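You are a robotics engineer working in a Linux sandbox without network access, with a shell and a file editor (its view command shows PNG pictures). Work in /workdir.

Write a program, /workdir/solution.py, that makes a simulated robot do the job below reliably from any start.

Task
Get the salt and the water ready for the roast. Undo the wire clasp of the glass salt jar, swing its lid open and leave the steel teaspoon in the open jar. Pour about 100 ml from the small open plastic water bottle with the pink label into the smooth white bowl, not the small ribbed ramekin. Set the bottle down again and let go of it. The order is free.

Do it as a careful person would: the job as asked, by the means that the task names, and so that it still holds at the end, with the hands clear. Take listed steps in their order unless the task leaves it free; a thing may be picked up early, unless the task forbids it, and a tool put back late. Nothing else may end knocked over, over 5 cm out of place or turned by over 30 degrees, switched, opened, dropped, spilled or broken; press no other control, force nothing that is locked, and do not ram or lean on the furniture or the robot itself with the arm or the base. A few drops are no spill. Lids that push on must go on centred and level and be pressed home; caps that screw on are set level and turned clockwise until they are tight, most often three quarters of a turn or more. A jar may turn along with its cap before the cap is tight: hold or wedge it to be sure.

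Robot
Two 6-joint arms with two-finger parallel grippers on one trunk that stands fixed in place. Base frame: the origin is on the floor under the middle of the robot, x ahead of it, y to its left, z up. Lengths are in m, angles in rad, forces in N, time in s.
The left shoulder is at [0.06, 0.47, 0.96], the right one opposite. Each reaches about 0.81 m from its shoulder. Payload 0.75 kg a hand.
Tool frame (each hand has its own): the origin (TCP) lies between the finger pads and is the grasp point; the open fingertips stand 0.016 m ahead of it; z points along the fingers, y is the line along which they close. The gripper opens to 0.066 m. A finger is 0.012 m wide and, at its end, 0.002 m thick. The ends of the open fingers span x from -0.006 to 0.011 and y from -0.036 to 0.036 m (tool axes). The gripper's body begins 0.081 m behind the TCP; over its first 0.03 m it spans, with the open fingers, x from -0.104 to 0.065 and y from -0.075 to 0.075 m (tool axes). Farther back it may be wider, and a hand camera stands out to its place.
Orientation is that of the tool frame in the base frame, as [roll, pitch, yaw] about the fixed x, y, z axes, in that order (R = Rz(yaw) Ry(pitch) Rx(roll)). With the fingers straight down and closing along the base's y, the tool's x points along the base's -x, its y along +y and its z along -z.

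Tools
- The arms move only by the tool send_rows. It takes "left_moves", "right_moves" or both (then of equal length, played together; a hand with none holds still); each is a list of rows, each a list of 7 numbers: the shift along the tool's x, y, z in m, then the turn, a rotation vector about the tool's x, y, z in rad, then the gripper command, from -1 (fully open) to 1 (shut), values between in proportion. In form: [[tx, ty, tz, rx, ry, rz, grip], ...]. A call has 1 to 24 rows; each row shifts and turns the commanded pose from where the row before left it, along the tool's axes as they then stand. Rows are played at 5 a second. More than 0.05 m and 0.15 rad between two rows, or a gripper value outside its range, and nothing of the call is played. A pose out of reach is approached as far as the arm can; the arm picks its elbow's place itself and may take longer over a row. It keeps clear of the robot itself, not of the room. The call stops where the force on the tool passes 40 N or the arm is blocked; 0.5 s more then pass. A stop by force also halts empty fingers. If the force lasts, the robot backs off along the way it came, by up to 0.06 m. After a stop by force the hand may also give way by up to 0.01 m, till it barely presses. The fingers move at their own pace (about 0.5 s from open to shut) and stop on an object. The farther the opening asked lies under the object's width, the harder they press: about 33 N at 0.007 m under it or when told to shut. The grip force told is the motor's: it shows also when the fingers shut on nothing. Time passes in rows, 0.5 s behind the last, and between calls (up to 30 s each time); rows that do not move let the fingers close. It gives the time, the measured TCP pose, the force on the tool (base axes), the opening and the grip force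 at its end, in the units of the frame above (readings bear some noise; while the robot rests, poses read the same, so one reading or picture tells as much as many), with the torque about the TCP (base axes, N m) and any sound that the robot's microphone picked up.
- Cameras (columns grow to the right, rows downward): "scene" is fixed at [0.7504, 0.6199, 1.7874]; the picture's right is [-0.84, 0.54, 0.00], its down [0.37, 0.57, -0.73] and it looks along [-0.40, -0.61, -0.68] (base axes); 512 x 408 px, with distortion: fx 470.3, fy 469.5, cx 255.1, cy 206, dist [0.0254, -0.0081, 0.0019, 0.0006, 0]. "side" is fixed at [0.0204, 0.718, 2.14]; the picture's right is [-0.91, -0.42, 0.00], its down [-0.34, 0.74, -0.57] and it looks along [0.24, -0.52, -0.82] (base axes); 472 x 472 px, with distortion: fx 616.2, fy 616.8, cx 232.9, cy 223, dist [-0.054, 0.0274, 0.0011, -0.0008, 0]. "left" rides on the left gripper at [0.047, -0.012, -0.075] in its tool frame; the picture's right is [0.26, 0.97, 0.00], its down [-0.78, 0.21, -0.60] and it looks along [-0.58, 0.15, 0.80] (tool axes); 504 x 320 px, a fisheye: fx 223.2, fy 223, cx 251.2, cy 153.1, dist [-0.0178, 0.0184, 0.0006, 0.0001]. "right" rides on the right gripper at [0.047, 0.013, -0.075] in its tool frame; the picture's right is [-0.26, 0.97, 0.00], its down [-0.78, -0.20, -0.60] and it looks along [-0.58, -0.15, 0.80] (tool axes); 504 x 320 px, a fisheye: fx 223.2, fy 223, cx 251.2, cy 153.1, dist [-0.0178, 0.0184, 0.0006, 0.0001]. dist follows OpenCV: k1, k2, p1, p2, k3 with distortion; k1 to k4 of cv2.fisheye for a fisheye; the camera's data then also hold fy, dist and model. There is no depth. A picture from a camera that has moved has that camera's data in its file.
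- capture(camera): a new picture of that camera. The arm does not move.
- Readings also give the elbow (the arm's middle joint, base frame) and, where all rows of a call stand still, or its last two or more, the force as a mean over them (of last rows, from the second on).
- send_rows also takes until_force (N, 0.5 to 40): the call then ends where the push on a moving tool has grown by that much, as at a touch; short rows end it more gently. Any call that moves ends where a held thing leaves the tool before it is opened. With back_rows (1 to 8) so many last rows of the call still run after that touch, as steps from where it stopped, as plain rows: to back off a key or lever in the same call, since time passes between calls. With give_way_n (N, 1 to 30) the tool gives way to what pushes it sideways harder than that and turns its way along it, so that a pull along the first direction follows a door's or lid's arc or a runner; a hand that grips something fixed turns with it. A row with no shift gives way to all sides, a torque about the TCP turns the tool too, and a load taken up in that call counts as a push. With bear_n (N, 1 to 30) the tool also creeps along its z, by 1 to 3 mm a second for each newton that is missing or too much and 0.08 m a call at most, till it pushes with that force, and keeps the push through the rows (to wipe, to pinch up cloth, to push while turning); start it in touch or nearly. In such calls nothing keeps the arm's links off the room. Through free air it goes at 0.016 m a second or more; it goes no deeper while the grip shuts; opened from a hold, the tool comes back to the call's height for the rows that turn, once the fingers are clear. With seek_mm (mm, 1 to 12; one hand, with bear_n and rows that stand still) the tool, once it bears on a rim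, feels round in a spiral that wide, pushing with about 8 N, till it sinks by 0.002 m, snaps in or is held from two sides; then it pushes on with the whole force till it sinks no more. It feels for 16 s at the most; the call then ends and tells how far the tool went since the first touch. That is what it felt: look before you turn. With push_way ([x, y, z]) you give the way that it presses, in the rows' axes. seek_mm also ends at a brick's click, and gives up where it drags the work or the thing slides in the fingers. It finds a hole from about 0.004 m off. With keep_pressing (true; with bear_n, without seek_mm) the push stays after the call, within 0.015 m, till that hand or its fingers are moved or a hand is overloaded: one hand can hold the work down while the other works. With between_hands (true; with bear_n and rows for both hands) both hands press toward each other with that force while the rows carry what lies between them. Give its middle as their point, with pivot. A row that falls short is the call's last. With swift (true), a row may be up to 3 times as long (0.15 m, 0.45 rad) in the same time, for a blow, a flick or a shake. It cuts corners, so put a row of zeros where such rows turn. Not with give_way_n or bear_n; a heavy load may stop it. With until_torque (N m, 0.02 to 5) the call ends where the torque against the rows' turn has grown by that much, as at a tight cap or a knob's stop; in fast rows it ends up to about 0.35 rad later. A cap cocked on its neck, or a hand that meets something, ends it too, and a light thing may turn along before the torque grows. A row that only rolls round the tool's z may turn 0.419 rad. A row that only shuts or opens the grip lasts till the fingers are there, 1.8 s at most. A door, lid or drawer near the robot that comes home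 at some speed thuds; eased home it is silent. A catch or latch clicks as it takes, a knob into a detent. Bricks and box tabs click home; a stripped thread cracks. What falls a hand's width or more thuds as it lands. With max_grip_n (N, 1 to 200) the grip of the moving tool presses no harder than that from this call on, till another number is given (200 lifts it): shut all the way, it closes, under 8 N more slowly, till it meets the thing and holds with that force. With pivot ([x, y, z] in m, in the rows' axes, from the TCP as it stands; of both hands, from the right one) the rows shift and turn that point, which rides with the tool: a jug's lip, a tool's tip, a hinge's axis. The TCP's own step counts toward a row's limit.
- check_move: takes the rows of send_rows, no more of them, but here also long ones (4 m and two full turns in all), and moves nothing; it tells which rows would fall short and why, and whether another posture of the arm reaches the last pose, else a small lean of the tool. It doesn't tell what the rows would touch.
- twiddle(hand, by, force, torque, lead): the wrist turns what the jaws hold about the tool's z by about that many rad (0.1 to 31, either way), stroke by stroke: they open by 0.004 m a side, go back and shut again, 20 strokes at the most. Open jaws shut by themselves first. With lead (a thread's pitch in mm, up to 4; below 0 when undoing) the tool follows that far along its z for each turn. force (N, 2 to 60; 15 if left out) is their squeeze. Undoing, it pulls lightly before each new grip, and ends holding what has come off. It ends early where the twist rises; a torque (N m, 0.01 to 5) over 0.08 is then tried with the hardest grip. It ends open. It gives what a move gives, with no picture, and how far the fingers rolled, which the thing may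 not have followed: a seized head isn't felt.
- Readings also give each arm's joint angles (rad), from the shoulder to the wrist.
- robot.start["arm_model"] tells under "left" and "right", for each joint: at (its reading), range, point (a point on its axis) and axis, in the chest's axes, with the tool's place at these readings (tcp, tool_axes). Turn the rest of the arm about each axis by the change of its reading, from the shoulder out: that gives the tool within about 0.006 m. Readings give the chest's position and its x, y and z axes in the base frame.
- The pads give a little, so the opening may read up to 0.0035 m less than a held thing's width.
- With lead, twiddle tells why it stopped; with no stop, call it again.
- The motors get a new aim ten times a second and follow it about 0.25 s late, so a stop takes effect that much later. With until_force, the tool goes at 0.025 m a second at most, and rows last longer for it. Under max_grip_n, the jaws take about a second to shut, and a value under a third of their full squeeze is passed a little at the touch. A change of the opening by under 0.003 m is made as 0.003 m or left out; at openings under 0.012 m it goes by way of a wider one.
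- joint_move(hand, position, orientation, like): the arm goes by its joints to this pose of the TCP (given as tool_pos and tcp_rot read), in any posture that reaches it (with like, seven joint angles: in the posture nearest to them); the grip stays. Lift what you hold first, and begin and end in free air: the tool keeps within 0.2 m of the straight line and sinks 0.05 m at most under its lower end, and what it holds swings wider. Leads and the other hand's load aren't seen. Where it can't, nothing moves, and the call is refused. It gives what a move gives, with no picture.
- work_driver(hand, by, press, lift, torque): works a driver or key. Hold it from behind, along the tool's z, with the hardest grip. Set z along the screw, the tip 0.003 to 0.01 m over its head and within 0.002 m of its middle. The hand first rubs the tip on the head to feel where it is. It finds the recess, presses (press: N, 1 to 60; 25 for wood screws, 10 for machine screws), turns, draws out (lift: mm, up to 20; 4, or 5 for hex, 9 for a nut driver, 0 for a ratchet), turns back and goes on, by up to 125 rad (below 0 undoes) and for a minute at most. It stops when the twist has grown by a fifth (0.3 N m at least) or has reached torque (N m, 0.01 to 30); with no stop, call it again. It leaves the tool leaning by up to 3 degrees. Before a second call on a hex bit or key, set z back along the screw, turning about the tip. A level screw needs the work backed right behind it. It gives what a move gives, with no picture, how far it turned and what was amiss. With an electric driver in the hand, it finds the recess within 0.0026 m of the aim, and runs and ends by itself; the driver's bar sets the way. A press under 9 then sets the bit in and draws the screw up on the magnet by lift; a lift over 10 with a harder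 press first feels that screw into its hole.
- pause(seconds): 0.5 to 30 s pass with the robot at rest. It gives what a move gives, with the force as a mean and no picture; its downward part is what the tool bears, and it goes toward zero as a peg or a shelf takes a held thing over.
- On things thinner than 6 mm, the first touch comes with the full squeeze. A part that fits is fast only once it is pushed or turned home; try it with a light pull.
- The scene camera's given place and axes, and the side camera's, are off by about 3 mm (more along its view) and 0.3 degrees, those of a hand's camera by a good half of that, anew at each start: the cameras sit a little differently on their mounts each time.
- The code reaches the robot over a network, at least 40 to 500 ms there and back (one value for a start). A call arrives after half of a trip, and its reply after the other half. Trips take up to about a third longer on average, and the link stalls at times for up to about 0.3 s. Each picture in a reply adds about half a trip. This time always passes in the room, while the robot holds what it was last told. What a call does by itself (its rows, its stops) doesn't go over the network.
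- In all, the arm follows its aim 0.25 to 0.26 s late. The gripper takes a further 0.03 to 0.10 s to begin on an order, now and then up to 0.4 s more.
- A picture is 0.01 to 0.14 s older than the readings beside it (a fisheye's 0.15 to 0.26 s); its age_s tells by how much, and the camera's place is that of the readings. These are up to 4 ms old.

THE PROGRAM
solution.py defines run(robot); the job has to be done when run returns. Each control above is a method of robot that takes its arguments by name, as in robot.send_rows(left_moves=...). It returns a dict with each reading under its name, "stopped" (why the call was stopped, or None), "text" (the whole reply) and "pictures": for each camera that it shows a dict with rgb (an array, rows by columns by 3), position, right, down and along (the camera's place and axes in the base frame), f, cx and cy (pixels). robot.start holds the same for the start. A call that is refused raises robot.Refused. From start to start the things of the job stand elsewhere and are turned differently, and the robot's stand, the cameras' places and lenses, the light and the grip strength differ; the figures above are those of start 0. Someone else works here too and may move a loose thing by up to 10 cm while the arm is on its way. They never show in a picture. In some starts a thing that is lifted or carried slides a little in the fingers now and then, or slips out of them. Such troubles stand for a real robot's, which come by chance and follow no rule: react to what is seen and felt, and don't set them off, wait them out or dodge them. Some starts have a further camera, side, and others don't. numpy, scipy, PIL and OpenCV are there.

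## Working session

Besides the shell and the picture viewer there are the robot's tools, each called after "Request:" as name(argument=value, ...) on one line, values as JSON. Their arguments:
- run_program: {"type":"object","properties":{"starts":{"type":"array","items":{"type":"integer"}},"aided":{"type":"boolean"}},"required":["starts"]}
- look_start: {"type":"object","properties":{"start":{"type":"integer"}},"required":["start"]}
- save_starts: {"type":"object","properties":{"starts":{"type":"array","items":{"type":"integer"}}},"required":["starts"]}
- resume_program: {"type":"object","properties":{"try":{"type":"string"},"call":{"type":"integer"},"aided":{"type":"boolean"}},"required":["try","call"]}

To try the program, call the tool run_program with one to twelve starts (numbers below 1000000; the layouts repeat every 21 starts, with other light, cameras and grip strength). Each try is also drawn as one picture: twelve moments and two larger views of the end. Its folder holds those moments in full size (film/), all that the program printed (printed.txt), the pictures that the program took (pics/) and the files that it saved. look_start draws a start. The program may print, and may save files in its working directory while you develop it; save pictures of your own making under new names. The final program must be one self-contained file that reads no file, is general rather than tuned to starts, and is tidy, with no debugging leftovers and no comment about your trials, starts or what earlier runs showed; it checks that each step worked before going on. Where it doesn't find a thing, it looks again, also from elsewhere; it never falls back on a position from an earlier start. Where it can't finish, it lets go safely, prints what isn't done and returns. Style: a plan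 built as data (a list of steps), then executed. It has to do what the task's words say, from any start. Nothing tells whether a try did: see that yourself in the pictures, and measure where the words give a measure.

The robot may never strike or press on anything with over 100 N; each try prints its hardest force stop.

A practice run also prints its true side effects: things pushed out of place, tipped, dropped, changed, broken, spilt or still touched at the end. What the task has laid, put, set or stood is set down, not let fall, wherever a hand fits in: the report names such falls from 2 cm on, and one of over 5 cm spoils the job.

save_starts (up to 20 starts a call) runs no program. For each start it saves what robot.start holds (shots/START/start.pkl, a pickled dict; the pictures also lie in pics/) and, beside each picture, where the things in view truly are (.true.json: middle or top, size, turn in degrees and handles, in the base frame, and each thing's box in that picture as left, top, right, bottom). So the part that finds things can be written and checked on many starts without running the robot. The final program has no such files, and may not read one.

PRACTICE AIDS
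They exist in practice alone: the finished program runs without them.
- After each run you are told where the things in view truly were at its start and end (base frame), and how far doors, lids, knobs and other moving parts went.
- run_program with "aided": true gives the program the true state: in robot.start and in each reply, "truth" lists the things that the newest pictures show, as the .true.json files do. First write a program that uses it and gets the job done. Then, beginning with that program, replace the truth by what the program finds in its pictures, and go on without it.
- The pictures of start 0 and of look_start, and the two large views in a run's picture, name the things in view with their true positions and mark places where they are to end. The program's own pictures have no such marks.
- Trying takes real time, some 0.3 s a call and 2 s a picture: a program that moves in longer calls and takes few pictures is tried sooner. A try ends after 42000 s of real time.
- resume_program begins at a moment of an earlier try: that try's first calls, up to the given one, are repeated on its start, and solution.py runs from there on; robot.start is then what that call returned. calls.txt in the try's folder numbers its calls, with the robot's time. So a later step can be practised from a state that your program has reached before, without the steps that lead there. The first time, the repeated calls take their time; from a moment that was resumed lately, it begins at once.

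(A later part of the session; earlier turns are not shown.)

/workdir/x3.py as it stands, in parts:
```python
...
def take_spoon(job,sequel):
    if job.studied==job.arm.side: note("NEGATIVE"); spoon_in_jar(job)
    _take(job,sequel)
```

Request:
run_program(starts=[187,208,229,168,169,170,172,179,181,184,185,180], aided=true)

```text
start 187: the program ran to its end; ended at 902 s after 581 calls; force stops 1, the hardest at 40 N; side effects: salt jar was pushed out of place; picture: runs/035_start187/film.png
truly, at the start (base frame, m): wire clasp middle [0.663, -0.097, 1.029], turned to 0.0 degrees (shut 0.0, open 150.0); salt jar lid middle [0.606, -0.093, 1.03], turned to -0.0 degrees (shut 0.0, open 125.0); teaspoon middle [0.406, -0.009, 0.897], turned 94.0 degrees; salt jar middle [0.606, -0.093, 0.954], turned 86.0 degrees; water bottle middle [0.507, 0.272, 0.971], turned -89.0 degrees; white bowl middle [0.629, 0.056, 0.925], turned 175.0 degrees; white onion slice middle [0.333, -0.453, 0.959], turned -90.0 degrees; rosemary sprig middle [0.368, -0.473, 0.968], turned 165.0 degrees; potato chunk middle [0.313, -0.461, 0.953], turned 150.0 degrees; red pepper strip middle [0.34, -0.48, 0.944], turned -9.0 degrees; tomato wedge middle [0.344, -0.537, 0.95], turned -65.0 degrees; rosemary sprig middle [0.369, -0.368, 0.973], turned -146.0 degrees; green pepper strip middle [0.287, -0.386, 0.951], turned -23.0 degrees; potato chunk middle [0.327, -0.428, 0.939], turned -179.0 degrees; rosemary sprig middle [0.395, -0.498, 0.95], turned 126.0 degrees; tomato wedge middle [0.384, -0.532, 0.949], turned -5.0 degrees
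truly, at the end (base frame, m): wire clasp middle [0.583, -0.081, 0.986], turned to 128.2 degrees (shut 0.0, open 150.0); salt jar lid middle [0.419, -0.05, 1.063], turned to 125.0 degrees (shut 0.0, open 125.0); teaspoon middle [0.502, -0.06, 0.972], turned -40.0 degrees; salt jar middle [0.508, -0.067, 0.954], turned 79.0 degrees; water bottle middle [0.507, 0.272, 0.971], turned -89.0 degrees; white bowl middle [0.69, 0.078, 0.925], turned 175.0 degrees; potato chunk middle [0.271, -0.349, 0.97], turned -120.0 degrees; white onion slice middle [0.333, -0.453, 0.959], turned -90.0 degrees; potato chunk middle [0.313, -0.461, 0.953], turned 150.0 degrees; green pepper strip middle [0.287, -0.386, 0.951], turned -23.0 degrees; rosemary sprig middle [0.368, -0.473, 0.968], turned 165.0 degrees; red pepper strip middle [0.34, -0.48, 0.944], turned -9.0 degrees; tomato wedge middle [0.344, -0.537, 0.95], turned -65.0 degrees; potato chunk middle [0.327, -0.428, 0.939], turned -179.0 degrees; pan handle middle [0.29, -0.477, 0.922], turned to -0.0 degrees (shut 0.0, open 95.0); potato chunk middle [0.291, -0.401, 0.93], turned 170.0 degrees
truly, parts that move: wire clasp turns from 0 (shut) to 150 (open) degrees: 0 at the start, 0 to 128.2 on the way, 128.2 at the end; salt jar lid turns from 0 (shut) to 125 (open) degrees: -0 at the start, -0 to 125 on the way, 125 at the end; pan handle turns from 0 (shut) to 95 (open) degrees: -0 at the start, -0 to -0 on the way, -0 at the end; cutlery drawer slides from 0 (shut) to 400 (open) mm: 0 at the start, 0 to 0 on the way, 0 at the end

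start 208: the program ran to its end; ended at 693 s after 544 calls; force stops 0; side effects: salt jar was pushed out of place; picture: runs/035_start208/film.png
truly, at the start (base frame, m): wire clasp middle [0.663, -0.097, 1.029], turned to 0.0 degrees (shut 0.0, open 150.0); salt jar lid middle [0.606, -0.093, 1.03], turned to -0.0 degrees (shut 0.0, open 125.0); teaspoon middle [0.406, -0.009, 0.897], turned 94.0 degrees; salt jar middle [0.606, -0.093, 0.954], turned 86.0 degrees; water bottle middle [0.507, 0.272, 0.971], turned -89.0 degrees; white bowl middle [0.629, 0.056, 0.925], turned 175.0 degrees; white onion slice middle [0.333, -0.453, 0.959], turned -90.0 degrees; rosemary sprig middle [0.368, -0.473, 0.968], turned 165.0 degrees; potato chunk middle [0.313, -0.461, 0.953], turned 150.0 degrees; red pepper strip middle [0.34, -0.48, 0.944], turned -9.0 degrees; tomato wedge middle [0.344, -0.537, 0.95], turned -65.0 degrees; rosemary sprig middle [0.369, -0.368, 0.973], turned -146.0 degrees; green pepper strip middle [0.287, -0.386, 0.951], turned -23.0 degrees; potato chunk middle [0.327, -0.428, 0.939], turned -179.0 degrees; rosemary sprig middle [0.395, -0.498, 0.95], turned 126.0 degrees; tomato wedge middle [0.384, -0.532, 0.949], turned -5.0 degrees
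truly, at the end (base frame, m): wire clasp middle [0.573, -0.055, 0.98], turned to 150.0 degrees (shut 0.0, open 150.0); salt jar lid middle [0.416, -0.028, 1.063], turned to 125.0 degrees (shut 0.0, open 125.0); teaspoon middle [0.406, -0.009, 0.897], turned 94.0 degrees; salt jar middle [0.506, -0.043, 0.954], turned 80.0 degrees; water bottle middle [0.507, 0.272, 0.971], turned -89.0 degrees; white bowl middle [0.629, 0.056, 0.925], turned 175.0 degrees; white onion slice middle [0.333, -0.453, 0.959], turned -90.0 degrees; potato chunk middle [0.271, -0.349, 0.97], turned -120.0 degrees; potato chunk middle [0.313, -0.461, 0.953], turned 150.0 degrees; green pepper strip middle [0.287, -0.386, 0.951], turned -23.0 degrees; rosemary sprig middle [0.368, -0.473, 0.968], turned 165.0 degrees; red pepper strip middle [0.34, -0.48, 0.944], turned -9.0 degrees; tomato wedge middle [0.344, -0.537, 0.95], turned -65.0 degrees; potato chunk middle [0.327, -0.428, 0.939], turned -179.0 degrees; pan handle middle [0.29, -0.477, 0.922], turned to -0.0 degrees (shut 0.0, open 95.0); potato chunk middle [0.291, -0.401, 0.93], turned 170.0 degrees
truly, parts that move: wire clasp turns from 0 (shut) to 150 (open) degrees: 0 at the start, 0 to 150 on the way, 150 at the end; salt jar lid turns from 0 (shut) to 125 (open) degrees: -0 at the start, -0 to 125 on the way, 125 at the end; pan handle turns from 0 (shut) to 95 (open) degrees: -0 at the start, -0 to -0 on the way, -0 at the end
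Not done: leave the teaspoon in the jar (there is no free way to take the spoon to the jar).

start 229: the program ran to its end; ended at 720 s after 543 calls; force stops 0; side effects: salt jar was pushed out of place; picture: runs/035_start229/film.png
truly, at the start (base frame, m): wire clasp middle [0.663, -0.097, 1.029], turned to 0.0 degrees (shut 0.0, open 150.0); salt jar lid middle [0.606, -0.093, 1.03], turned to -0.0 degrees (shut 0.0, open 125.0); teaspoon middle [0.406, -0.009, 0.897], turned 94.0 degrees; salt jar middle [0.606, -0.093, 0.954], turned 86.0 degrees; water bottle middle [0.507, 0.272, 0.971], turned -89.0 degrees; white bowl middle [0.629, 0.056, 0.925], turned 175.0 degrees; white onion slice middle [0.333, -0.453, 0.959], turned -90.0 degrees; rosemary sprig middle [0.368, -0.473, 0.968], turned 165.0 degrees; potato chunk middle [0.313, -0.461, 0.953], turned 150.0 degrees; red pepper strip middle [0.34, -0.48, 0.944], turned -9.0 degrees; tomato wedge middle [0.344, -0.537, 0.95], turned -65.0 degrees; rosemary sprig middle [0.369, -0.368, 0.973], turned -146.0 degrees; green pepper strip middle [0.287, -0.386, 0.951], turned -23.0 degrees; potato chunk middle [0.327, -0.428, 0.939], turned -179.0 degrees; rosemary sprig middle [0.395, -0.498, 0.95], turned 126.0 degrees; tomato wedge middle [0.384, -0.532, 0.949], turned -5.0 degrees
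truly, at the end (base frame, m): wire clasp middle [0.564, -0.063, 0.982], turned to 141.8 degrees (shut 0.0, open 150.0); salt jar lid middle [0.411, -0.008, 1.063], turned to 125.0 degrees (shut 0.0, open 125.0); teaspoon middle [0.406, -0.009, 0.897], turned 94.0 degrees; salt jar middle [0.497, -0.039, 0.954], turned 70.0 degrees; water bottle middle [0.507, 0.272, 0.971], turned -89.0 degrees; white bowl middle [0.629, 0.056, 0.925], turned 175.0 degrees; white onion slice middle [0.333, -0.453, 0.959], turned -90.0 degrees; potato chunk middle [0.271, -0.349, 0.97], turned -120.0 degrees; potato chunk middle [0.313, -0.461, 0.953], turned 150.0 degrees; green pepper strip middle [0.287, -0.386, 0.951], turned -23.0 degrees; rosemary sprig middle [0.368, -0.473, 0.968], turned 165.0 degrees; red pepper strip middle [0.34, -0.48, 0.944], turned -9.0 degrees; tomato wedge middle [0.344, -0.537, 0.95], turned -65.0 degrees; potato chunk middle [0.327, -0.428, 0.939], turned -179.0 degrees; pan handle middle [0.29, -0.477, 0.922], turned to -0.0 degrees (shut 0.0, open 95.0); potato chunk middle [0.291, -0.401, 0.93], turned 170.0 degrees
truly, parts that move: wire clasp turns from 0 (shut) to 150 (open) degrees: 0 at the start, 0 to 141.8 on the way, 141.8 at the end; salt jar lid turns from 0 (shut) to 125 (open) degrees: -0 at the start, -0 to 125 on the way, 125 at the end; pan handle turns from 0 (shut) to 95 (open) degrees: -0 at the start, -0 to -0 on the way, -0 at the end
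Not done: leave the teaspoon in the jar (there is no free way to take the spoon to the jar).

start 168: the program ran to its end; ended at 349 s after 334 calls; force stops 0; side effects: none; picture: runs/035_start168/film.png
truly, at the start (base frame, m): wire clasp middle [0.324, -0.158, 1.029], turned to 0.0 degrees (shut 0.0, open 150.0); salt jar lid middle [0.381, -0.154, 1.03], turned to -0.0 degrees (shut 0.0, open 125.0); teaspoon middle [0.372, 0.078, 0.897], turned 45.0 degrees; salt jar middle [0.381, -0.154, 0.954], turned -86.0 degrees; water bottle middle [0.371, 0.182, 0.971], turned 89.0 degrees; white bowl middle [0.687, -0.089, 0.925], turned -69.0 degrees; potato chunk middle [0.271, -0.449, 0.97], turned -120.0 degrees; rosemary sprig middle [0.369, -0.468, 0.973], turned -146.0 degrees; potato chunk middle [0.331, -0.418, 0.963], turned -29.0 degrees; red onion slice middle [0.327, -0.459, 0.952], turned 2.0 degrees; green pepper strip middle [0.287, -0.486, 0.951], turned -23.0 degrees; rosemary sprig middle [0.372, -0.428, 0.966], turned -92.0 degrees; green pepper strip middle [0.344, -0.481, 0.95], turned 172.0 degrees; white onion slice middle [0.333, -0.553, 0.959], turned -90.0 degrees; potato chunk middle [0.291, -0.434, 0.936], turned 79.0 degrees; rosemary sprig middle [0.371, -0.397, 0.959], turned 14.0 degrees
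truly, at the end (base frame, m): wire clasp middle [0.313, -0.153, 0.982], turned to 141.7 degrees (shut 0.0, open 150.0); salt jar lid middle [0.476, -0.15, 1.063], turned to 125.0 degrees (shut 0.0, open 125.0); teaspoon middle [0.396, -0.154, 0.98], turned 169.0 degrees; salt jar middle [0.385, -0.152, 0.954], turned -89.0 degrees; water bottle middle [0.371, 0.182, 0.971], turned 89.0 degrees; white bowl middle [0.687, -0.089, 0.925], turned -69.0 degrees; potato chunk middle [0.271, -0.449, 0.97], turned -120.0 degrees; green pepper strip middle [0.287, -0.486, 0.951], turned -23.0 degrees; potato chunk middle [0.331, -0.418, 0.963], turned -29.0 degrees; red onion slice middle [0.327, -0.459, 0.952], turned 2.0 degrees; potato chunk middle [0.291, -0.434, 0.936], turned 79.0 degrees; rosemary sprig middle [0.369, -0.468, 0.973], turned -146.0 degrees; white onion slice middle [0.333, -0.553, 0.959], turned -90.0 degrees; tomato wedge middle [0.298, -0.472, 0.928], turned 149.0 degrees; potato chunk middle [0.313, -0.561, 0.953], turned 150.0 degrees; green pepper strip middle [0.344, -0.481, 0.95], turned 172.0 degrees
truly, parts that move: wire clasp turns from 0 (shut) to 150 (open) degrees: 0 at the start, 0 to 141.7 on the way, 141.7 at the end; salt jar lid turns from 0 (shut) to 125 (open) degrees: -0 at the start, -0 to 125 on the way, 125 at the end; cutlery drawer slides from 0 (shut) to 400 (open) mm: 0 at the start, 0 to 0 on the way, 0 at the end

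start 169: the program ran to its end; ended at 630 s after 419 calls; force stops 0; side effects: none; picture: runs/035_start169/film.png
truly, at the start (base frame, m): wire clasp middle [0.454, -0.201, 1.029], turned to 0.0 degrees (shut 0.0, open 150.0); salt jar lid middle [0.478, -0.149, 1.03], turned to -0.0 degrees (shut 0.0, open 125.0); teaspoon middle [0.461, 0.04, 0.897], turned 120.0 degrees; salt jar middle [0.478, -0.149, 0.954], turned -25.0 degrees; water bottle middle [0.63, 0.018, 0.971], turned 37.0 degrees; white bowl middle [0.714, -0.177, 0.925], turned 101.0 degrees; potato chunk middle [0.38, -0.468, 0.963], turned -29.0 degrees; rosemary sprig middle [0.421, -0.447, 0.959], turned 14.0 degrees; potato chunk middle [0.321, -0.499, 0.97], turned -120.0 degrees; potato chunk middle [0.416, -0.447, 0.931], turned -54.0 degrees; green pepper strip middle [0.464, -0.418, 0.939], turned 179.0 degrees; potato chunk middle [0.341, -0.484, 0.936], turned 79.0 degrees; rosemary sprig middle [0.422, -0.478, 0.966], turned -92.0 degrees; potato chunk middle [0.376, -0.468, 0.93], turned 132.0 degrees; potato chunk middle [0.454, -0.437, 0.939], turned 109.0 degrees; red onion slice middle [0.377, -0.509, 0.952], turned 2.0 degrees
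truly, at the end (base frame, m): wire clasp middle [0.454, -0.211, 0.98], turned to 149.4 degrees (shut 0.0, open 150.0); salt jar lid middle [0.515, -0.064, 1.063], turned to 125.0 degrees (shut 0.0, open 125.0); teaspoon middle [0.487, -0.137, 0.979], turned -124.0 degrees; salt jar middle [0.48, -0.148, 0.954], turned -23.0 degrees; water bottle middle [0.63, 0.018, 0.971], turned 37.0 degrees; white bowl middle [0.714, -0.177, 0.925], turned 101.0 degrees; potato chunk middle [0.321, -0.499, 0.97], turned -120.0 degrees; green pepper strip middle [0.337, -0.536, 0.951], turned -23.0 degrees; potato chunk middle [0.38, -0.468, 0.963], turned -29.0 degrees; potato chunk middle [0.341, -0.484, 0.936], turned 79.0 degrees; red onion slice middle [0.377, -0.509, 0.952], turned 2.0 degrees; tomato wedge middle [0.348, -0.522, 0.928], turned 149.0 degrees; rosemary sprig middle [0.419, -0.518, 0.973], turned -146.0 degrees; rosemary sprig middle [0.422, -0.478, 0.966], turned -92.0 degrees; potato chunk middle [0.341, -0.551, 0.93], turned 170.0 degrees; tomato wedge middle [0.317, -0.501, 0.912], turned -117.0 degrees
truly, parts that move: wire clasp turns from 0 (shut) to 150 (open) degrees: 0 at the start, 0 to 149.4 on the way, 149.4 at the end; salt jar lid turns from 0 (shut) to 125 (open) degrees: -0 at the start, -0 to 125 on the way, 125 at the end; cutlery drawer slides from 0 (shut) to 400 (open) mm: 0 at the start, 0 to 0 on the way, 0 at the end

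start 170: the program ran to its end; ended at 462 s after 395 calls; force stops 0; side effects: none; picture: runs/035_start170/film.png
truly, at the start (base frame, m): wire clasp middle [0.458, -0.066, 1.029], turned to 0.0 degrees (shut 0.0, open 150.0); salt jar lid middle [0.457, -0.123, 1.03], turned to -0.0 degrees (shut 0.0, open 125.0); teaspoon middle [0.374, -0.083, 0.897], turned 93.0 degrees; salt jar middle [0.457, -0.123, 0.954], turned 178.0 degrees; water bottle middle [0.463, 0.162, 0.971], turned 121.0 degrees; white bowl middle [0.681, -0.125, 0.925], turned 160.0 degrees; potato chunk middle [0.271, -0.449, 0.97], turned -120.0 degrees; rosemary sprig middle [0.369, -0.468, 0.973], turned -146.0 degrees; potato chunk middle [0.331, -0.418, 0.963], turned -29.0 degrees; red onion slice middle [0.327, -0.459, 0.952], turned 2.0 degrees; green pepper strip middle [0.287, -0.486, 0.951], turned -23.0 degrees; rosemary sprig middle [0.372, -0.428, 0.966], turned -92.0 degrees; green pepper strip middle [0.344, -0.481, 0.95], turned 172.0 degrees; white onion slice middle [0.333, -0.553, 0.959], turned -90.0 degrees; potato chunk middle [0.291, -0.434, 0.936], turned 79.0 degrees; tomato wedge middle [0.336, -0.455, 0.933], turned 176.0 degrees
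truly, at the end (base frame, m): wire clasp middle [0.455, -0.055, 0.98], turned to 148.4 degrees (shut 0.0, open 150.0); salt jar lid middle [0.456, -0.215, 1.063], turned to 125.0 degrees (shut 0.0, open 125.0); teaspoon middle [0.467, -0.14, 0.98], turned 136.0 degrees; salt jar middle [0.456, -0.124, 0.954], turned -180.0 degrees; water bottle middle [0.463, 0.162, 0.971], turned 121.0 degrees; white bowl middle [0.681, -0.125, 0.925], turned 160.0 degrees; potato chunk middle [0.271, -0.449, 0.97], turned -120.0 degrees; green pepper strip middle [0.287, -0.486, 0.951], turned -23.0 degrees; potato chunk middle [0.331, -0.418, 0.963], turned -29.0 degrees; red onion slice middle [0.327, -0.459, 0.952], turned 2.0 degrees; rosemary sprig middle [0.369, -0.468, 0.973], turned -146.0 degrees; potato chunk middle [0.291, -0.434, 0.936], turned 79.0 degrees; white onion slice middle [0.333, -0.553, 0.959], turned -90.0 degrees; tomato wedge middle [0.298, -0.472, 0.928], turned 149.0 degrees; green pepper strip middle [0.344, -0.481, 0.95], turned 172.0 degrees; potato chunk middle [0.313, -0.561, 0.953], turned 150.0 degrees
truly, parts that move: wire clasp turns from 0 (shut) to 150 (open) degrees: 0 at the start, 0 to 148.4 on the way, 148.4 at the end; salt jar lid turns from 0 (shut) to 125 (open) degrees: -0 at the start, -0 to 125 on the way, 125 at the end; cutlery drawer slides from 0 (shut) to 400 (open) mm: 0 at the start, 0 to 0 on the way, 0 at the end

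start 172: the program ran to its end; ended at 507 s after 418 calls; force stops 0; side effects: none; picture: runs/035_start172/film.png
truly, at the start (base frame, m): wire clasp middle [0.403, -0.02, 1.029], turned to 0.0 degrees (shut 0.0, open 150.0); salt jar lid middle [0.46, -0.02, 1.03], turned to -0.0 degrees (shut 0.0, open 125.0); teaspoon middle [0.409, 0.116, 0.897], turned 105.0 degrees; salt jar middle [0.46, -0.02, 0.954], turned -90.0 degrees; water bottle middle [0.46, 0.322, 0.971], turned -19.0 degrees; white bowl middle [0.63, 0.013, 0.925], turned -157.0 degrees; rosemary sprig middle [0.318, -0.423, 0.968], turned 165.0 degrees; tomato wedge middle [0.294, -0.487, 0.95], turned -65.0 degrees; tomato wedge middle [0.334, -0.482, 0.949], turned -5.0 degrees; white onion slice middle [0.283, -0.403, 0.959], turned -90.0 degrees; rosemary sprig middle [0.345, -0.448, 0.95], turned 126.0 degrees; red pepper strip middle [0.29, -0.43, 0.944], turned -9.0 degrees; potato chunk middle [0.263, -0.411, 0.953], turned 150.0 degrees; rosemary sprig middle [0.384, -0.479, 0.953], turned -64.0 degrees; potato chunk middle [0.289, -0.461, 0.929], turned -5.0 degrees; potato chunk middle [0.341, -0.52, 0.937], turned -99.0 degrees
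truly, at the end (base frame, m): wire clasp middle [0.391, -0.017, 0.98], turned to 147.8 degrees (shut 0.0, open 150.0); salt jar lid middle [0.552, -0.021, 1.063], turned to 125.0 degrees (shut 0.0, open 125.0); teaspoon middle [0.47, -0.022, 0.979], turned 165.0 degrees; salt jar middle [0.46, -0.019, 0.954], turned -92.0 degrees; water bottle middle [0.46, 0.322, 0.971], turned -19.0 degrees; white bowl middle [0.63, 0.013, 0.925], turned -157.0 degrees; rosemary sprig middle [0.318, -0.423, 0.968], turned 165.0 degrees; white onion slice middle [0.283, -0.403, 0.959], turned -90.0 degrees; tomato wedge middle [0.294, -0.487, 0.95], turned -65.0 degrees; potato chunk middle [0.263, -0.411, 0.953], turned 150.0 degrees; red pepper strip middle [0.29, -0.43, 0.944], turned -9.0 degrees; tomato wedge middle [0.334, -0.482, 0.949], turned -5.0 degrees; potato chunk middle [0.289, -0.461, 0.929], turned -5.0 degrees; rosemary sprig middle [0.345, -0.448, 0.95], turned 126.0 degrees; green pepper strip middle [0.237, -0.336, 0.951], turned -23.0 degrees; pan handle middle [0.24, -0.427, 0.922], turned to -0.0 degrees (shut 0.0, open 95.0)
truly, parts that move: wire clasp turns from 0 (shut) to 150 (open) degrees: 0 at the start, 0 to 147.8 on the way, 147.8 at the end; salt jar lid turns from 0 (shut) to 125 (open) degrees: -0 at the start, -0 to 125 on the way, 125 at the end; pan handle turns from 0 (shut) to 95 (open) degrees: -0 at the start, -0 to -0 on the way, -0 at the end; cutlery drawer slides from 0 (shut) to 400 (open) mm: 0 at the start, 0 to 0 on the way, 0 at the end

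start 179: the program ran to its end; ended at 716 s after 568 calls; force stops 0; side effects: none; picture: runs/035_start179/film.png
truly, at the start (base frame, m): wire clasp middle [0.347, -0.137, 1.029], turned to 0.0 degrees (shut 0.0, open 150.0); salt jar lid middle [0.404, -0.134, 1.03], turned to -0.0 degrees (shut 0.0, open 125.0); teaspoon middle [0.361, -0.021, 0.897], turned -160.0 degrees; salt jar middle [0.404, -0.134, 0.954], turned -87.0 degrees; water bottle middle [0.587, 0.086, 0.971], turned -95.0 degrees; white bowl middle [0.666, -0.074, 0.925], turned -67.0 degrees; potato chunk middle [0.33, -0.418, 0.963], turned -29.0 degrees; rosemary sprig middle [0.371, -0.397, 0.959], turned 14.0 degrees; potato chunk middle [0.271, -0.449, 0.97], turned -120.0 degrees; rosemary sprig middle [0.372, -0.428, 0.966], turned -92.0 degrees; potato chunk middle [0.366, -0.397, 0.931], turned -54.0 degrees; potato chunk middle [0.291, -0.434, 0.936], turned 79.0 degrees; green pepper strip middle [0.414, -0.368, 0.939], turned 179.0 degrees; potato chunk middle [0.326, -0.418, 0.93], turned 132.0 degrees; potato chunk middle [0.404, -0.387, 0.939], turned 109.0 degrees; red onion slice middle [0.327, -0.459, 0.952], turned 2.0 degrees
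truly, at the end (base frame, m): wire clasp middle [0.334, -0.132, 0.981], turned to 144.3 degrees (shut 0.0, open 150.0); salt jar lid middle [0.496, -0.132, 1.063], turned to 125.0 degrees (shut 0.0, open 125.0); teaspoon middle [0.409, -0.145, 0.978], turned 76.0 degrees; salt jar middle [0.405, -0.132, 0.954], turned -90.0 degrees; water bottle middle [0.587, 0.086, 0.971], turned -95.0 degrees; white bowl middle [0.666, -0.074, 0.925], turned -67.0 degrees; potato chunk middle [0.271, -0.449, 0.97], turned -120.0 degrees; green pepper strip middle [0.287, -0.486, 0.951], turned -23.0 degrees; potato chunk middle [0.33, -0.418, 0.963], turned -29.0 degrees; red onion slice middle [0.327, -0.459, 0.952], turned 2.0 degrees; rosemary sprig middle [0.369, -0.468, 0.973], turned -146.0 degrees; potato chunk middle [0.291, -0.434, 0.936], turned 79.0 degrees; white onion slice middle [0.333, -0.553, 0.959], turned -90.0 degrees; green pepper strip middle [0.344, -0.481, 0.95], turned 172.0 degrees; tomato wedge middle [0.298, -0.472, 0.928], turned 149.0 degrees; potato chunk middle [0.313, -0.561, 0.953], turned 150.0 degrees
truly, parts that move: wire clasp turns from 0 (shut) to 150 (open) degrees: 0 at the start, 0 to 144.3 on the way, 144.3 at the end; salt jar lid turns from 0 (shut) to 125 (open) degrees: -0 at the start, -0 to 125 on the way, 125 at the end

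start 181: the program ran to its end; ended at 448 s after 362 calls; force stops 0; side effects: none; picture: runs/035_start181/film.png
truly, at the start (base frame, m): wire clasp middle [0.335, -0.138, 1.029], turned to 0.0 degrees (shut 0.0, open 150.0); salt jar lid middle [0.387, -0.161, 1.03], turned to -0.0 degrees (shut 0.0, open 125.0); teaspoon middle [0.489, 0.071, 0.897], turned -46.0 degrees; salt jar middle [0.387, -0.161, 0.954], turned -114.0 degrees; water bottle middle [0.594, 0.116, 0.971], turned -166.0 degrees; white bowl middle [0.687, -0.138, 0.925], turned -80.0 degrees; potato chunk middle [0.33, -0.418, 0.963], turned -29.0 degrees; rosemary sprig middle [0.371, -0.397, 0.959], turned 14.0 degrees; potato chunk middle [0.271, -0.449, 0.97], turned -120.0 degrees; potato chunk middle [0.366, -0.397, 0.931], turned -54.0 degrees; green pepper strip middle [0.414, -0.368, 0.939], turned 179.0 degrees; potato chunk middle [0.291, -0.434, 0.936], turned 79.0 degrees; rosemary sprig middle [0.372, -0.428, 0.966], turned -92.0 degrees; potato chunk middle [0.326, -0.418, 0.93], turned 132.0 degrees; potato chunk middle [0.404, -0.387, 0.939], turned 109.0 degrees; red onion slice middle [0.327, -0.459, 0.952], turned 2.0 degrees
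truly, at the end (base frame, m): wire clasp middle [0.325, -0.131, 0.98], turned to 147.2 degrees (shut 0.0, open 150.0); salt jar lid middle [0.471, -0.199, 1.063], turned to 125.0 degrees (shut 0.0, open 125.0); teaspoon middle [0.383, -0.139, 0.975], turned -64.0 degrees; salt jar middle [0.388, -0.161, 0.954], turned -115.0 degrees; water bottle middle [0.594, 0.116, 0.971], turned -166.0 degrees; white bowl middle [0.687, -0.138, 0.925], turned -80.0 degrees; potato chunk middle [0.271, -0.449, 0.97], turned -120.0 degrees; green pepper strip middle [0.287, -0.486, 0.951], turned -23.0 degrees; potato chunk middle [0.33, -0.418, 0.963], turned -29.0 degrees; red onion slice middle [0.327, -0.459, 0.952], turned 2.0 degrees; rosemary sprig middle [0.369, -0.468, 0.973], turned -146.0 degrees; potato chunk middle [0.291, -0.434, 0.936], turned 79.0 degrees; white onion slice middle [0.333, -0.553, 0.959], turned -90.0 degrees; potato chunk middle [0.313, -0.561, 0.953], turned 150.0 degrees; green pepper strip middle [0.344, -0.481, 0.95], turned 172.0 degrees; tomato wedge middle [0.298, -0.472, 0.928], turned 149.0 degrees
truly, parts that move: wire clasp turns from 0 (shut) to 150 (open) degrees: 0 at the start, 0 to 147.2 on the way, 147.2 at the end; salt jar lid turns from 0 (shut) to 125 (open) degrees: -0 at the start, -0 to 125 on the way, 125 at the end; cutlery drawer slides from 0 (shut) to 400 (open) mm: 0 at the start, 0 to 0 on the way, 0 at the end

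start 184: the program ran to its end; ended at 437 s after 398 calls; force stops 0; side effects: none; picture: runs/035_start184/film.png
truly, at the start (base frame, m): wire clasp middle [0.405, -0.185, 1.029], turned to 0.0 degrees (shut 0.0, open 150.0); salt jar lid middle [0.45, -0.22, 1.03], turned to -0.0 degrees (shut 0.0, open 125.0); teaspoon middle [0.438, 0.031, 0.897], turned 175.0 degrees; salt jar middle [0.45, -0.22, 0.954], turned -128.0 degrees; water bottle middle [0.569, 0.055, 0.971], turned 111.0 degrees; white bowl middle [0.623, -0.176, 0.925], turned 94.0 degrees; potato chunk middle [0.33, -0.468, 0.963], turned -29.0 degrees; rosemary sprig middle [0.371, -0.447, 0.959], turned 14.0 degrees; potato chunk middle [0.271, -0.499, 0.97], turned -120.0 degrees; green pepper strip middle [0.414, -0.418, 0.939], turned 179.0 degrees; potato chunk middle [0.366, -0.447, 0.931], turned -54.0 degrees; rosemary sprig middle [0.372, -0.478, 0.966], turned -92.0 degrees; potato chunk middle [0.404, -0.437, 0.939], turned 109.0 degrees; potato chunk middle [0.291, -0.484, 0.936], turned 79.0 degrees; potato chunk middle [0.326, -0.468, 0.93], turned 132.0 degrees; rosemary sprig middle [0.497, -0.403, 0.966], turned 134.0 degrees
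truly, at the end (base frame, m): wire clasp middle [0.395, -0.174, 0.982], turned to 141.6 degrees (shut 0.0, open 150.0); salt jar lid middle [0.521, -0.278, 1.063], turned to 125.0 degrees (shut 0.0, open 125.0); teaspoon middle [0.461, -0.226, 0.979], turned 143.0 degrees; salt jar middle [0.451, -0.22, 0.954], turned -129.0 degrees; water bottle middle [0.569, 0.055, 0.971], turned 111.0 degrees; white bowl middle [0.623, -0.176, 0.925], turned 94.0 degrees; potato chunk middle [0.271, -0.499, 0.97], turned -120.0 degrees; potato chunk middle [0.33, -0.468, 0.963], turned -29.0 degrees; green pepper strip middle [0.287, -0.536, 0.951], turned -23.0 degrees; potato chunk middle [0.291, -0.484, 0.936], turned 79.0 degrees; red onion slice middle [0.327, -0.509, 0.952], turned 2.0 degrees; rosemary sprig middle [0.369, -0.518, 0.973], turned -146.0 degrees; rosemary sprig middle [0.372, -0.478, 0.966], turned -92.0 degrees; tomato wedge middle [0.298, -0.522, 0.928], turned 149.0 degrees; green pepper strip middle [0.344, -0.531, 0.95], turned 172.0 degrees; rosemary sprig middle [0.371, -0.447, 0.959], turned 14.0 degrees
truly, parts that move: wire clasp turns from 0 (shut) to 150 (open) degrees: 0 at the start, 0 to 141.6 on the way, 141.6 at the end; salt jar lid turns from 0 (shut) to 125 (open) degrees: -0 at the start, -0 to 125 on the way, 125 at the end; cutlery drawer slides from 0 (shut) to 400 (open) mm: 0 at the start, 0 to 0 on the way, 0 at the end

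start 185: the program ran to its end; ended at 618 s after 532 calls; force stops 0; side effects: none; picture: runs/035_start185/film.png
truly, at the start (base frame, m): wire clasp middle [0.484, 0.074, 1.029], turned to 0.0 degrees (shut 0.0, open 150.0); salt jar lid middle [0.427, 0.07, 1.03], turned to -0.0 degrees (shut 0.0, open 125.0); teaspoon middle [0.343, 0.206, 0.897], turned 148.0 degrees; salt jar middle [0.427, 0.07, 0.954], turned 94.0 degrees; water bottle middle [0.486, 0.315, 0.971], turned 180.0 degrees; white bowl middle [0.6, 0.15, 0.925], turned 106.0 degrees; tomato wedge middle [0.294, -0.387, 0.95], turned -65.0 degrees; tomato wedge middle [0.334, -0.382, 0.949], turned -5.0 degrees; potato chunk middle [0.341, -0.42, 0.937], turned -99.0 degrees; tomato wedge middle [0.314, -0.417, 0.926], turned -69.0 degrees; rosemary sprig middle [0.384, -0.379, 0.953], turned -64.0 degrees; rosemary sprig middle [0.318, -0.323, 0.968], turned 165.0 degrees; rosemary sprig middle [0.345, -0.348, 0.95], turned 126.0 degrees; red onion slice middle [0.335, -0.383, 0.927], turned 84.0 degrees; potato chunk middle [0.289, -0.361, 0.929], turned -5.0 degrees; potato chunk middle [0.377, -0.415, 0.925], turned -124.0 degrees
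truly, at the end (base frame, m): wire clasp middle [0.495, 0.077, 0.981], turned to 146.0 degrees (shut 0.0, open 150.0); salt jar lid middle [0.335, 0.063, 1.063], turned to 125.0 degrees (shut 0.0, open 125.0); teaspoon middle [0.42, 0.061, 0.98], turned 49.0 degrees; salt jar middle [0.426, 0.071, 0.954], turned 95.0 degrees; water bottle middle [0.486, 0.315, 0.971], turned 180.0 degrees; white bowl middle [0.6, 0.15, 0.925], turned 106.0 degrees; tomato wedge middle [0.294, -0.387, 0.95], turned -65.0 degrees; tomato wedge middle [0.334, -0.382, 0.949], turned -5.0 degrees; tomato wedge middle [0.314, -0.417, 0.926], turned -69.0 degrees; potato chunk middle [0.341, -0.42, 0.937], turned -99.0 degrees; rosemary sprig middle [0.318, -0.323, 0.968], turned 165.0 degrees; potato chunk middle [0.289, -0.361, 0.929], turned -5.0 degrees; red pepper strip middle [0.29, -0.33, 0.944], turned -9.0 degrees; white onion slice middle [0.283, -0.303, 0.959], turned -90.0 degrees; potato chunk middle [0.263, -0.311, 0.953], turned 150.0 degrees; rosemary sprig middle [0.345, -0.348, 0.95], turned 126.0 degrees
truly, parts that move: wire clasp turns from 0 (shut) to 150 (open) degrees: 0 at the start, 0 to 146 on the way, 146 at the end; salt jar lid turns from 0 (shut) to 125 (open) degrees: -0 at the start, -0 to 125 on the way, 125 at the end; cutlery drawer slides from 0 (shut) to 400 (open) mm: 0 at the start, 0 to 0 on the way, 0 at the end

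start 180: the program ran to its end; ended at 499 s after 423 calls; force stops 0; side effects: none; picture: runs/035_start180/film.png
truly, at the start (base frame, m): wire clasp middle [0.439, 0.094, 1.029], turned to 0.0 degrees (shut 0.0, open 150.0); salt jar lid middle [0.456, 0.04, 1.03], turned to -0.0 degrees (shut 0.0, open 125.0); teaspoon middle [0.461, 0.199, 0.897], turned -40.0 degrees; salt jar middle [0.456, 0.04, 0.954], turned -162.0 degrees; water bottle middle [0.379, 0.333, 0.971], turned 64.0 degrees; white bowl middle [0.686, 0.093, 0.925], turned 73.0 degrees; tomato wedge middle [0.344, -0.437, 0.95], turned -65.0 degrees; rosemary sprig middle [0.368, -0.373, 0.968], turned 165.0 degrees; tomato wedge middle [0.384, -0.432, 0.949], turned -5.0 degrees; white onion slice middle [0.333, -0.353, 0.959], turned -90.0 degrees; red pepper strip middle [0.34, -0.38, 0.944], turned -9.0 degrees; potato chunk middle [0.313, -0.361, 0.953], turned 150.0 degrees; tomato wedge middle [0.364, -0.467, 0.926], turned -69.0 degrees; potato chunk middle [0.339, -0.411, 0.929], turned -5.0 degrees; potato chunk middle [0.391, -0.47, 0.937], turned -99.0 degrees; rosemary sprig middle [0.395, -0.398, 0.95], turned 126.0 degrees
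truly, at the end (base frame, m): wire clasp middle [0.441, 0.108, 0.981], turned to 143.1 degrees (shut 0.0, open 150.0); salt jar lid middle [0.481, -0.049, 1.063], turned to 125.0 degrees (shut 0.0, open 125.0); teaspoon middle [0.463, 0.028, 0.979], turned 120.0 degrees; salt jar middle [0.459, 0.04, 0.954], turned -166.0 degrees; water bottle middle [0.379, 0.333, 0.971], turned 64.0 degrees; white bowl middle [0.686, 0.093, 0.925], turned 73.0 degrees; tomato wedge middle [0.344, -0.437, 0.95], turned -65.0 degrees; potato chunk middle [0.313, -0.361, 0.953], turned 150.0 degrees; white onion slice middle [0.333, -0.353, 0.959], turned -90.0 degrees; rosemary sprig middle [0.368, -0.373, 0.968], turned 165.0 degrees; red pepper strip middle [0.34, -0.38, 0.944], turned -9.0 degrees; tomato wedge middle [0.384, -0.432, 0.949], turned -5.0 degrees; potato chunk middle [0.339, -0.411, 0.929], turned -5.0 degrees; pan handle middle [0.29, -0.377, 0.922], turned to -0.0 degrees (shut 0.0, open 95.0); tomato wedge middle [0.364, -0.467, 0.926], turned -69.0 degrees; potato chunk middle [0.391, -0.47, 0.937], turned -99.0 degrees
truly, parts that move: wire clasp turns from 0 (shut) to 150 (open) degrees: 0 at the start, 0 to 143.1 on the way, 143.1 at the end; salt jar lid turns from 0 (shut) to 125 (open) degrees: -0 at the start, -0 to 125 on the way, 125 at the end; pan handle turns from 0 (shut) to 95 (open) degrees: -0 at the start, -0 to -0 on the way, -0 at the end; cutlery drawer slides from 0 (shut) to 400 (open) mm: 0 at the start, 0 to 0 on the way, 0 at the end
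```

```bash
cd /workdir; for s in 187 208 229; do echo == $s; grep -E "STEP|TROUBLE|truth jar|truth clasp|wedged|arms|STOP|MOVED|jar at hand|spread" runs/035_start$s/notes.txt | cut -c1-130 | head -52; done
```

```text
== 187
0 v0 t0    truth clasp [0]
0 v0 t0    truth jar [0.606 -0.093 0.954 86 0]
0 v2 t0 STEP look round the counter
61 v21 t73 STEP undo the clasp
90 v29 t125 arms {left:(inf None) right:(11.370 (0.524 0.873 -1.571))}
101 v31 t144 jar at hand [0.6071 -0.0951 1.041] 0.657 [0.0026 0.0005 0.0034]
108 v31 t157 wedged 0.000 [-0.0011 -0.002 0.0125] 0.000
111 v31 t162 wedged -0.002 [-0.0048 -0.0009 0.013] 0.000
117 v31 t171 wedged 0.002 [-0.0018 0.0005 -0.0008] 0.000
118 v31 t173    truth clasp [7.7]
118 v31 t173 spread 9.700 0.000 [-0.0039 0.0028 -0.001]
119 v31 t175    truth clasp [17.3]
119 v31 t175 spread 17.700 0.000 [-0.0027 0.0016 -0.001]
120 v31 t176 spread 25.700 0.100 [-0.003 0.0013 -0.0012]
121 v31 t178 spread 33.800 0.100 [-0.003 0.0016 -0.0008]
123 v31 t182    truth jar [0.606 -0.095 0.954 82 0]
155 v39 t228 STEP push the clasp down
155 v39 t228 arms {left:(inf None) right:(5.624 (0.120 0.524 0.785 1.571 0.785))}
155 v39 t228 arms {left:(inf None) right:(5.624 (0.120 0.524 0.785 1.571 0.785))}
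166 v41 t247 jar at hand [0.6068 -0.0997 1.036] 0.329
169 v41 t253    truth jar [0.606 -0.097 0.954 80 0]
173 v41 t259    truth jar [0.608 -0.098 0.955 81 1]
174 v41 t260    truth jar [0.61 -0.097 0.956 81 3]
175 v41 t262    truth jar [0.612 -0.098 0.957 81 4]
177 v41 t266    truth clasp [80.8]
177 v41 t266    truth jar [0.607 -0.1 0.954 84 0]
177 v41 t266    STOP stopped in row 5 (right hand): the force on the tool passed its limit  ([0.45 0.812 0.613 0.354 0.829 2.272] 
178 v41 t269    truth clasp [90.2]
179 v41 t271    truth jar [0.602 -0.106 0.954 71 0]
180 v41 t273    truth jar [0.586 -0.101 0.954 71 0]
182 v42 t275    truth jar [0.509 -0.067 0.954 79 0]
226 v55 t338 STEP set the bottle down
226 v55 t338 STEP swing the lid open
226 v55 t338 arms {left:(inf None) right:(2.526 (1.146 0.175 0.785 3.142 1.833))}
226 v55 t338 arms {left:(inf None) right:(2.526 (1.146 0.175 0.785 3.142 1.833))}
240 v57 t363 jar at hand [0.5059 -0.0692 1.04] 0.299
242 v57 t368    truth clasp [95.6]
250 v57 t380    truth clasp [109.5]
251 v57 t382    truth clasp [127.6]
254 v58 t386 MOVED bowl [0.622 0.05] [0.682 0.072] 0.061 1.229 1.181
289 v65 t440 arms {left:(inf None) right:(2.015 (0.035 -1.396 1.134 -1.571 0.500))}
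292 v66 t444 MOVED jar [0.6 -0.096] [0.502 -0.068] 0.068 0.517 0.502
292 v66 t444 TROUBLE the jar has been moved
294 v66 t449 STEP swing the lid open
353 v81 t535 arms {left:(inf None) right:(1.973 (0.035 -1.396 1.134 -1.571 0.500))}
403 v87 t609 STEP leave the teaspoon in the jar
577 v109 t894 STEP take the hands away
== 208
0 v0 t0    truth clasp [0]
0 v0 t0    truth jar [0.606 -0.093 0.954 86 0]
0 v2 t0 STEP look round the counter
61 v21 t50 STEP undo the clasp
92 v29 t93 arms {left:(inf None) right:(11.696 (0.524 0.873 -1.571))}
103 v31 t110 jar at hand [0.6032 -0.0898 1.038] 0.550 [0.0001 -0.0006 -0.0008]
110 v31 t120 wedged 0.000 [-0.0023 -0.0007 0.013] 0.000
116 v31 t127 wedged -0.002 [0.0015 0.0003 0.0041] 0.000
117 v31 t129    truth jar [0.606 -0.097 0.954 80 0]
120 v31 t133 wedged 0.002 [-0.0021 -0.0009 0.0119] 0.000
126 v31 t140 wedged 0.000 [-0.0012 -0.0012 0.0061] 0.000
127 v31 t141 spread 10.100 0.000 [-0.0013 -0.0009 0.0057]
128 v31 t143 spread 17.900 0.000 [-0.0016 -0.0006 0.006]
129 v31 t144 spread 26.000 0.000 [-0.001 -0.0011 0.0061]
130 v31 t146 spread 33.900 0.000 [-0.001 -0.0012 0.0058]
180 v39 t208 TROUBLE the clasp is still shut
182 v39 t211 STEP undo the clasp
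217 v47 t248 arms {left:(inf None) right:(10.691 (0.349 0.960 -1.571))}
230 v49 t263 jar at hand [0.6036 -0.0947 1.039] 0.594 [0.0006 -0.0007 -0.0006]
237 v49 t274 wedged 0.000 [-0.0004 -0.0016 0.0043] 0.000
243 v49 t281 wedged -0.002 [-0.0022 -0.0009 0.0062] 0.000
244 v49 t283    truth jar [0.606 -0.099 0.954 77 0]
249 v49 t289    truth jar [0.608 -0.1 0.954 80 0]
249 v49 t289 wedged 0.002 [-0 0.0016 0.0016] 0.000
250 v49 t290    truth clasp [7.6]
250 v49 t290 spread 9.800 0.000 [-0.0033 0.0031 0.0012]
251 v49 t292    truth clasp [28.9]
251 v49 t292 spread 17.900 0.600 [-0.0013 0.0015 0.0002]
252 v49 t293    truth jar [0.606 -0.1 0.954 80 0]
252 v49 t293 spread 25.800 0.000 [-0.001 0.0007 -0.0005]
253 v49 t295 spread 33.900 0.000 [-0.0013 0.0006 -0.0011]
255 v49 t298    truth jar [0.606 -0.103 0.954 75 0]
292 v57 t335 STEP push the clasp down
292 v57 t335 arms {left:(inf None) right:(5.132 (0.120 0.524 0.785 1.571 0.785))}
292 v57 t335 arms {left:(inf None) right:(5.132 (0.120 0.524 0.785 1.571 0.785))}
303 v59 t348 jar at hand [0.6044 -0.1001 1.037] 0.333
308 v59 t355    truth jar [0.607 -0.105 0.954 72 0]
310 v59 t357    truth jar [0.609 -0.107 0.954 76 0]
312 v59 t360    truth jar [0.613 -0.108 0.956 77 3]
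314 v59 t363    truth jar [0.616 -0.11 0.958 78 6]
315 v59 t365    truth jar [0.607 -0.114 0.958 75 6]
316 v59 t368    truth jar [0.596 -0.101 0.954 72 0]
318 v60 t369    truth jar [0.506 -0.043 0.954 81 0]
332 v67 t377 MOVED jar [0.596 -0.09] [0.496 -0.04] 0.020 0.670 0.776
412 v89 t456 STEP set the bottle down
412 v89 t456 STEP swing the lid open
412 v89 t456 arms {left:(inf None) right:(1.466 (0.120 0.000 1.047 -1.571 2.356))}
412 v89 t456 arms {left:(inf None) right:(1.466 (0.120 0.000 1.047 -1.571 2.356))}
422 v91 t468 jar at hand [0.5028 -0.0386 1.042] 0.216
427 v91 t475    truth clasp [35.2]
428 v91 t477    truth clasp [62.4]
429 v91 t478    truth clasp [89.4]
== 229
0 v0 t0    truth clasp [0]
0 v0 t0    truth jar [0.606 -0.093 0.954 86 0]
0 v2 t0 STEP look round the counter
61 v21 t59 STEP undo the clasp
90 v29 t104 arms {left:(inf None) right:(11.456 (0.524 0.873 -1.571))}
103 v31 t124 jar at hand [0.6047 -0.0931 1.038] 0.588 [-0.0002 0.0011 0.0014]
107 v31 t132 wedged 0.000 [-0.0027 -0.0012 0.0139] 0.000
109 v31 t136 wedged -0.002 [-0.0026 -0.0017 0.0137] 0.000
115 v31 t144 wedged 0.002 [-0.0018 -0.0004 0.0001] 0.000
116 v31 t145    truth clasp [14.9]
116 v31 t145 spread 9.900 0.100 [-0.002 0.0002 0.0001]
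117 v31 t147    truth clasp [36.3]
117 v31 t147 spread 17.900 0.000 [-0.0023 -0.0003 -0.0001]
118 v31 t148 spread 25.900 0.000 [-0.0019 -0.0002 -0.0003]
119 v31 t150 spread 33.900 0.000 [-0.0018 -0.0004 -0.0004]
121 v31 t153    truth jar [0.606 -0.096 0.954 81 0]
123 v32 t155 MOVED jar [0.608 -0.088] [0.632 -0.018] 0.063 0.300 0.404
141 v39 t171 MOVED jar [0.632 -0.018] [0.608 -0.118] 0.192 0.398 0.404
221 v61 t264 STEP push the clasp down
221 v61 t264 arms {left:(inf None) right:(5.487 (0.132 0.524 0.785 1.571 0.785))}
221 v61 t264 arms {left:(inf None) right:(5.487 (0.132 0.524 0.785 1.571 0.785))}
234 v63 t284 jar at hand [0.6071 -0.0989 1.036] 0.328
242 v63 t295    truth jar [0.61 -0.098 0.957 81 3]
243 v63 t297    truth jar [0.612 -0.099 0.958 81 5]
244 v63 t298    truth jar [0.615 -0.1 0.959 81 8]
246 v63 t302    truth jar [0.606 -0.103 0.957 77 4]
247 v63 t305    truth jar [0.589 -0.096 0.954 66 0]
249 v64 t307    truth jar [0.498 -0.038 0.954 71 0]
265 v71 t318 MOVED jar [0.608 -0.118] [0.51 -0.18] 0.023 0.319 0.471
309 v86 t361 MOVED jar [0.51 -0.18] [0.498 -0.06] 0.007 0.328 0.471
354 v101 t405 MOVED jar [0.498 -0.06] [0.498 -0.032] 0.323 0.635 0.471
370 v107 t420 TROUBLE the jar is not to be seen
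372 v107 t425 STEP push the clasp down
398 v115 t452 arms {left:(inf None) right:(0.625 (0.181 -0.175 1.047 -1.571 2.356))}
398 v115 t452 arms {left:(inf None) right:(0.625 (0.181 -0.175 1.047 -1.571 2.356))}
411 v117 t469 jar at hand [0.4933 -0.0332 1.041] 0.234
418 v117 t480    truth clasp [39.1]
419 v117 t482    truth clasp [66]
420 v117 t483    truth clasp [92.5]
421 v117 t485    truth clasp [118.5]
422 v117 t486    truth clasp [141.5]
454 v125 t523 STEP set the bottle down
454 v125 t523 STEP swing the lid open
454 v125 t523 arms {left:(inf None) right:(1.144 (0.035 -1.222 1.134 1.571 0.750))}
506 v131 t588 STEP leave the teaspoon in the jar
528 v135 t633 TROUBLE there is no free way to take the spoon
530 v135 t638 STEP leave the teaspoon in the jar
530 v135 t638 TROUBLE there is no free way to take the spoon to the jar
532 v135 t656 STEP leave the teaspoon in the jar
532 v135 t656 TROUBLE there is no free way to take the spoon to the jar
534 v135 t674 STEP leave the teaspoon in the jar
534 v135 t674 TROUBLE there is no free way to take the spoon to the jar
```

```bash
cd /workdir && for r in runs/035_*; do echo -n "${r#runs/}: "; grep -E "NEGATIVE|leaning|TROUBLE" $r/notes.txt | sed -E 's/^[0-9]+ v[0-9]+ t[0-9]+ //; s/leaning ([-0-9.]+) \(\[[^]]*\] ([0-9.]+).*/\1 (\2)/; s/NEGATIVE/N/; s/TROUBLE the/T/' | cut -c1-28 | tr '\n' '|' | cut -c1-300; echo; done | grep -v '^$'
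```

```text
035_start168: N|0.110 (0.625)|0.207 (0.579)|
035_start169: N|0.121 (0.413)|0.266 (0.383)|
035_start170: N|0.201 (0.665)|0.415 (0.640)|
035_start172: N|0.103 (0.514)|0.278 (0.473)|
035_start179: N|0.165 (0.641)|T spoon is not in the finger|N|0.183 (0.504)|T spoon is not in the finger|N|0.137 (0.588)|T left hand was stopped on i|N|0.156 (0.599)|0.474 (0.549)|
035_start180: N|0.140 (0.606)|0.354 (0.565)|
035_start181: N|0.133 (0.574)|0.203 (0.581)|
035_start184: N|0.117 (0.295)|0.262 (0.319)|
035_start185: N|0.191 (0.551)|T left hand was stopped on i|N|0.119 (0.397)|0.301 (0.387)|
035_start187: T jar has been moved|N|0.131 (0.482)|0.440 (0.421)|
035_start208: T clasp is still shut|Tre is no free way to take t|Tre is no free way to take t|Tre is no free way to take t|Tre is no free way to take t|Tre is no free way to take t|
035_start229: T jar is not to be seen|Tre is no free way to take t|Tre is no free way to take t|Tre is no free way to take t|Tre is no free way to take t|Tre is no free way to take t|
```

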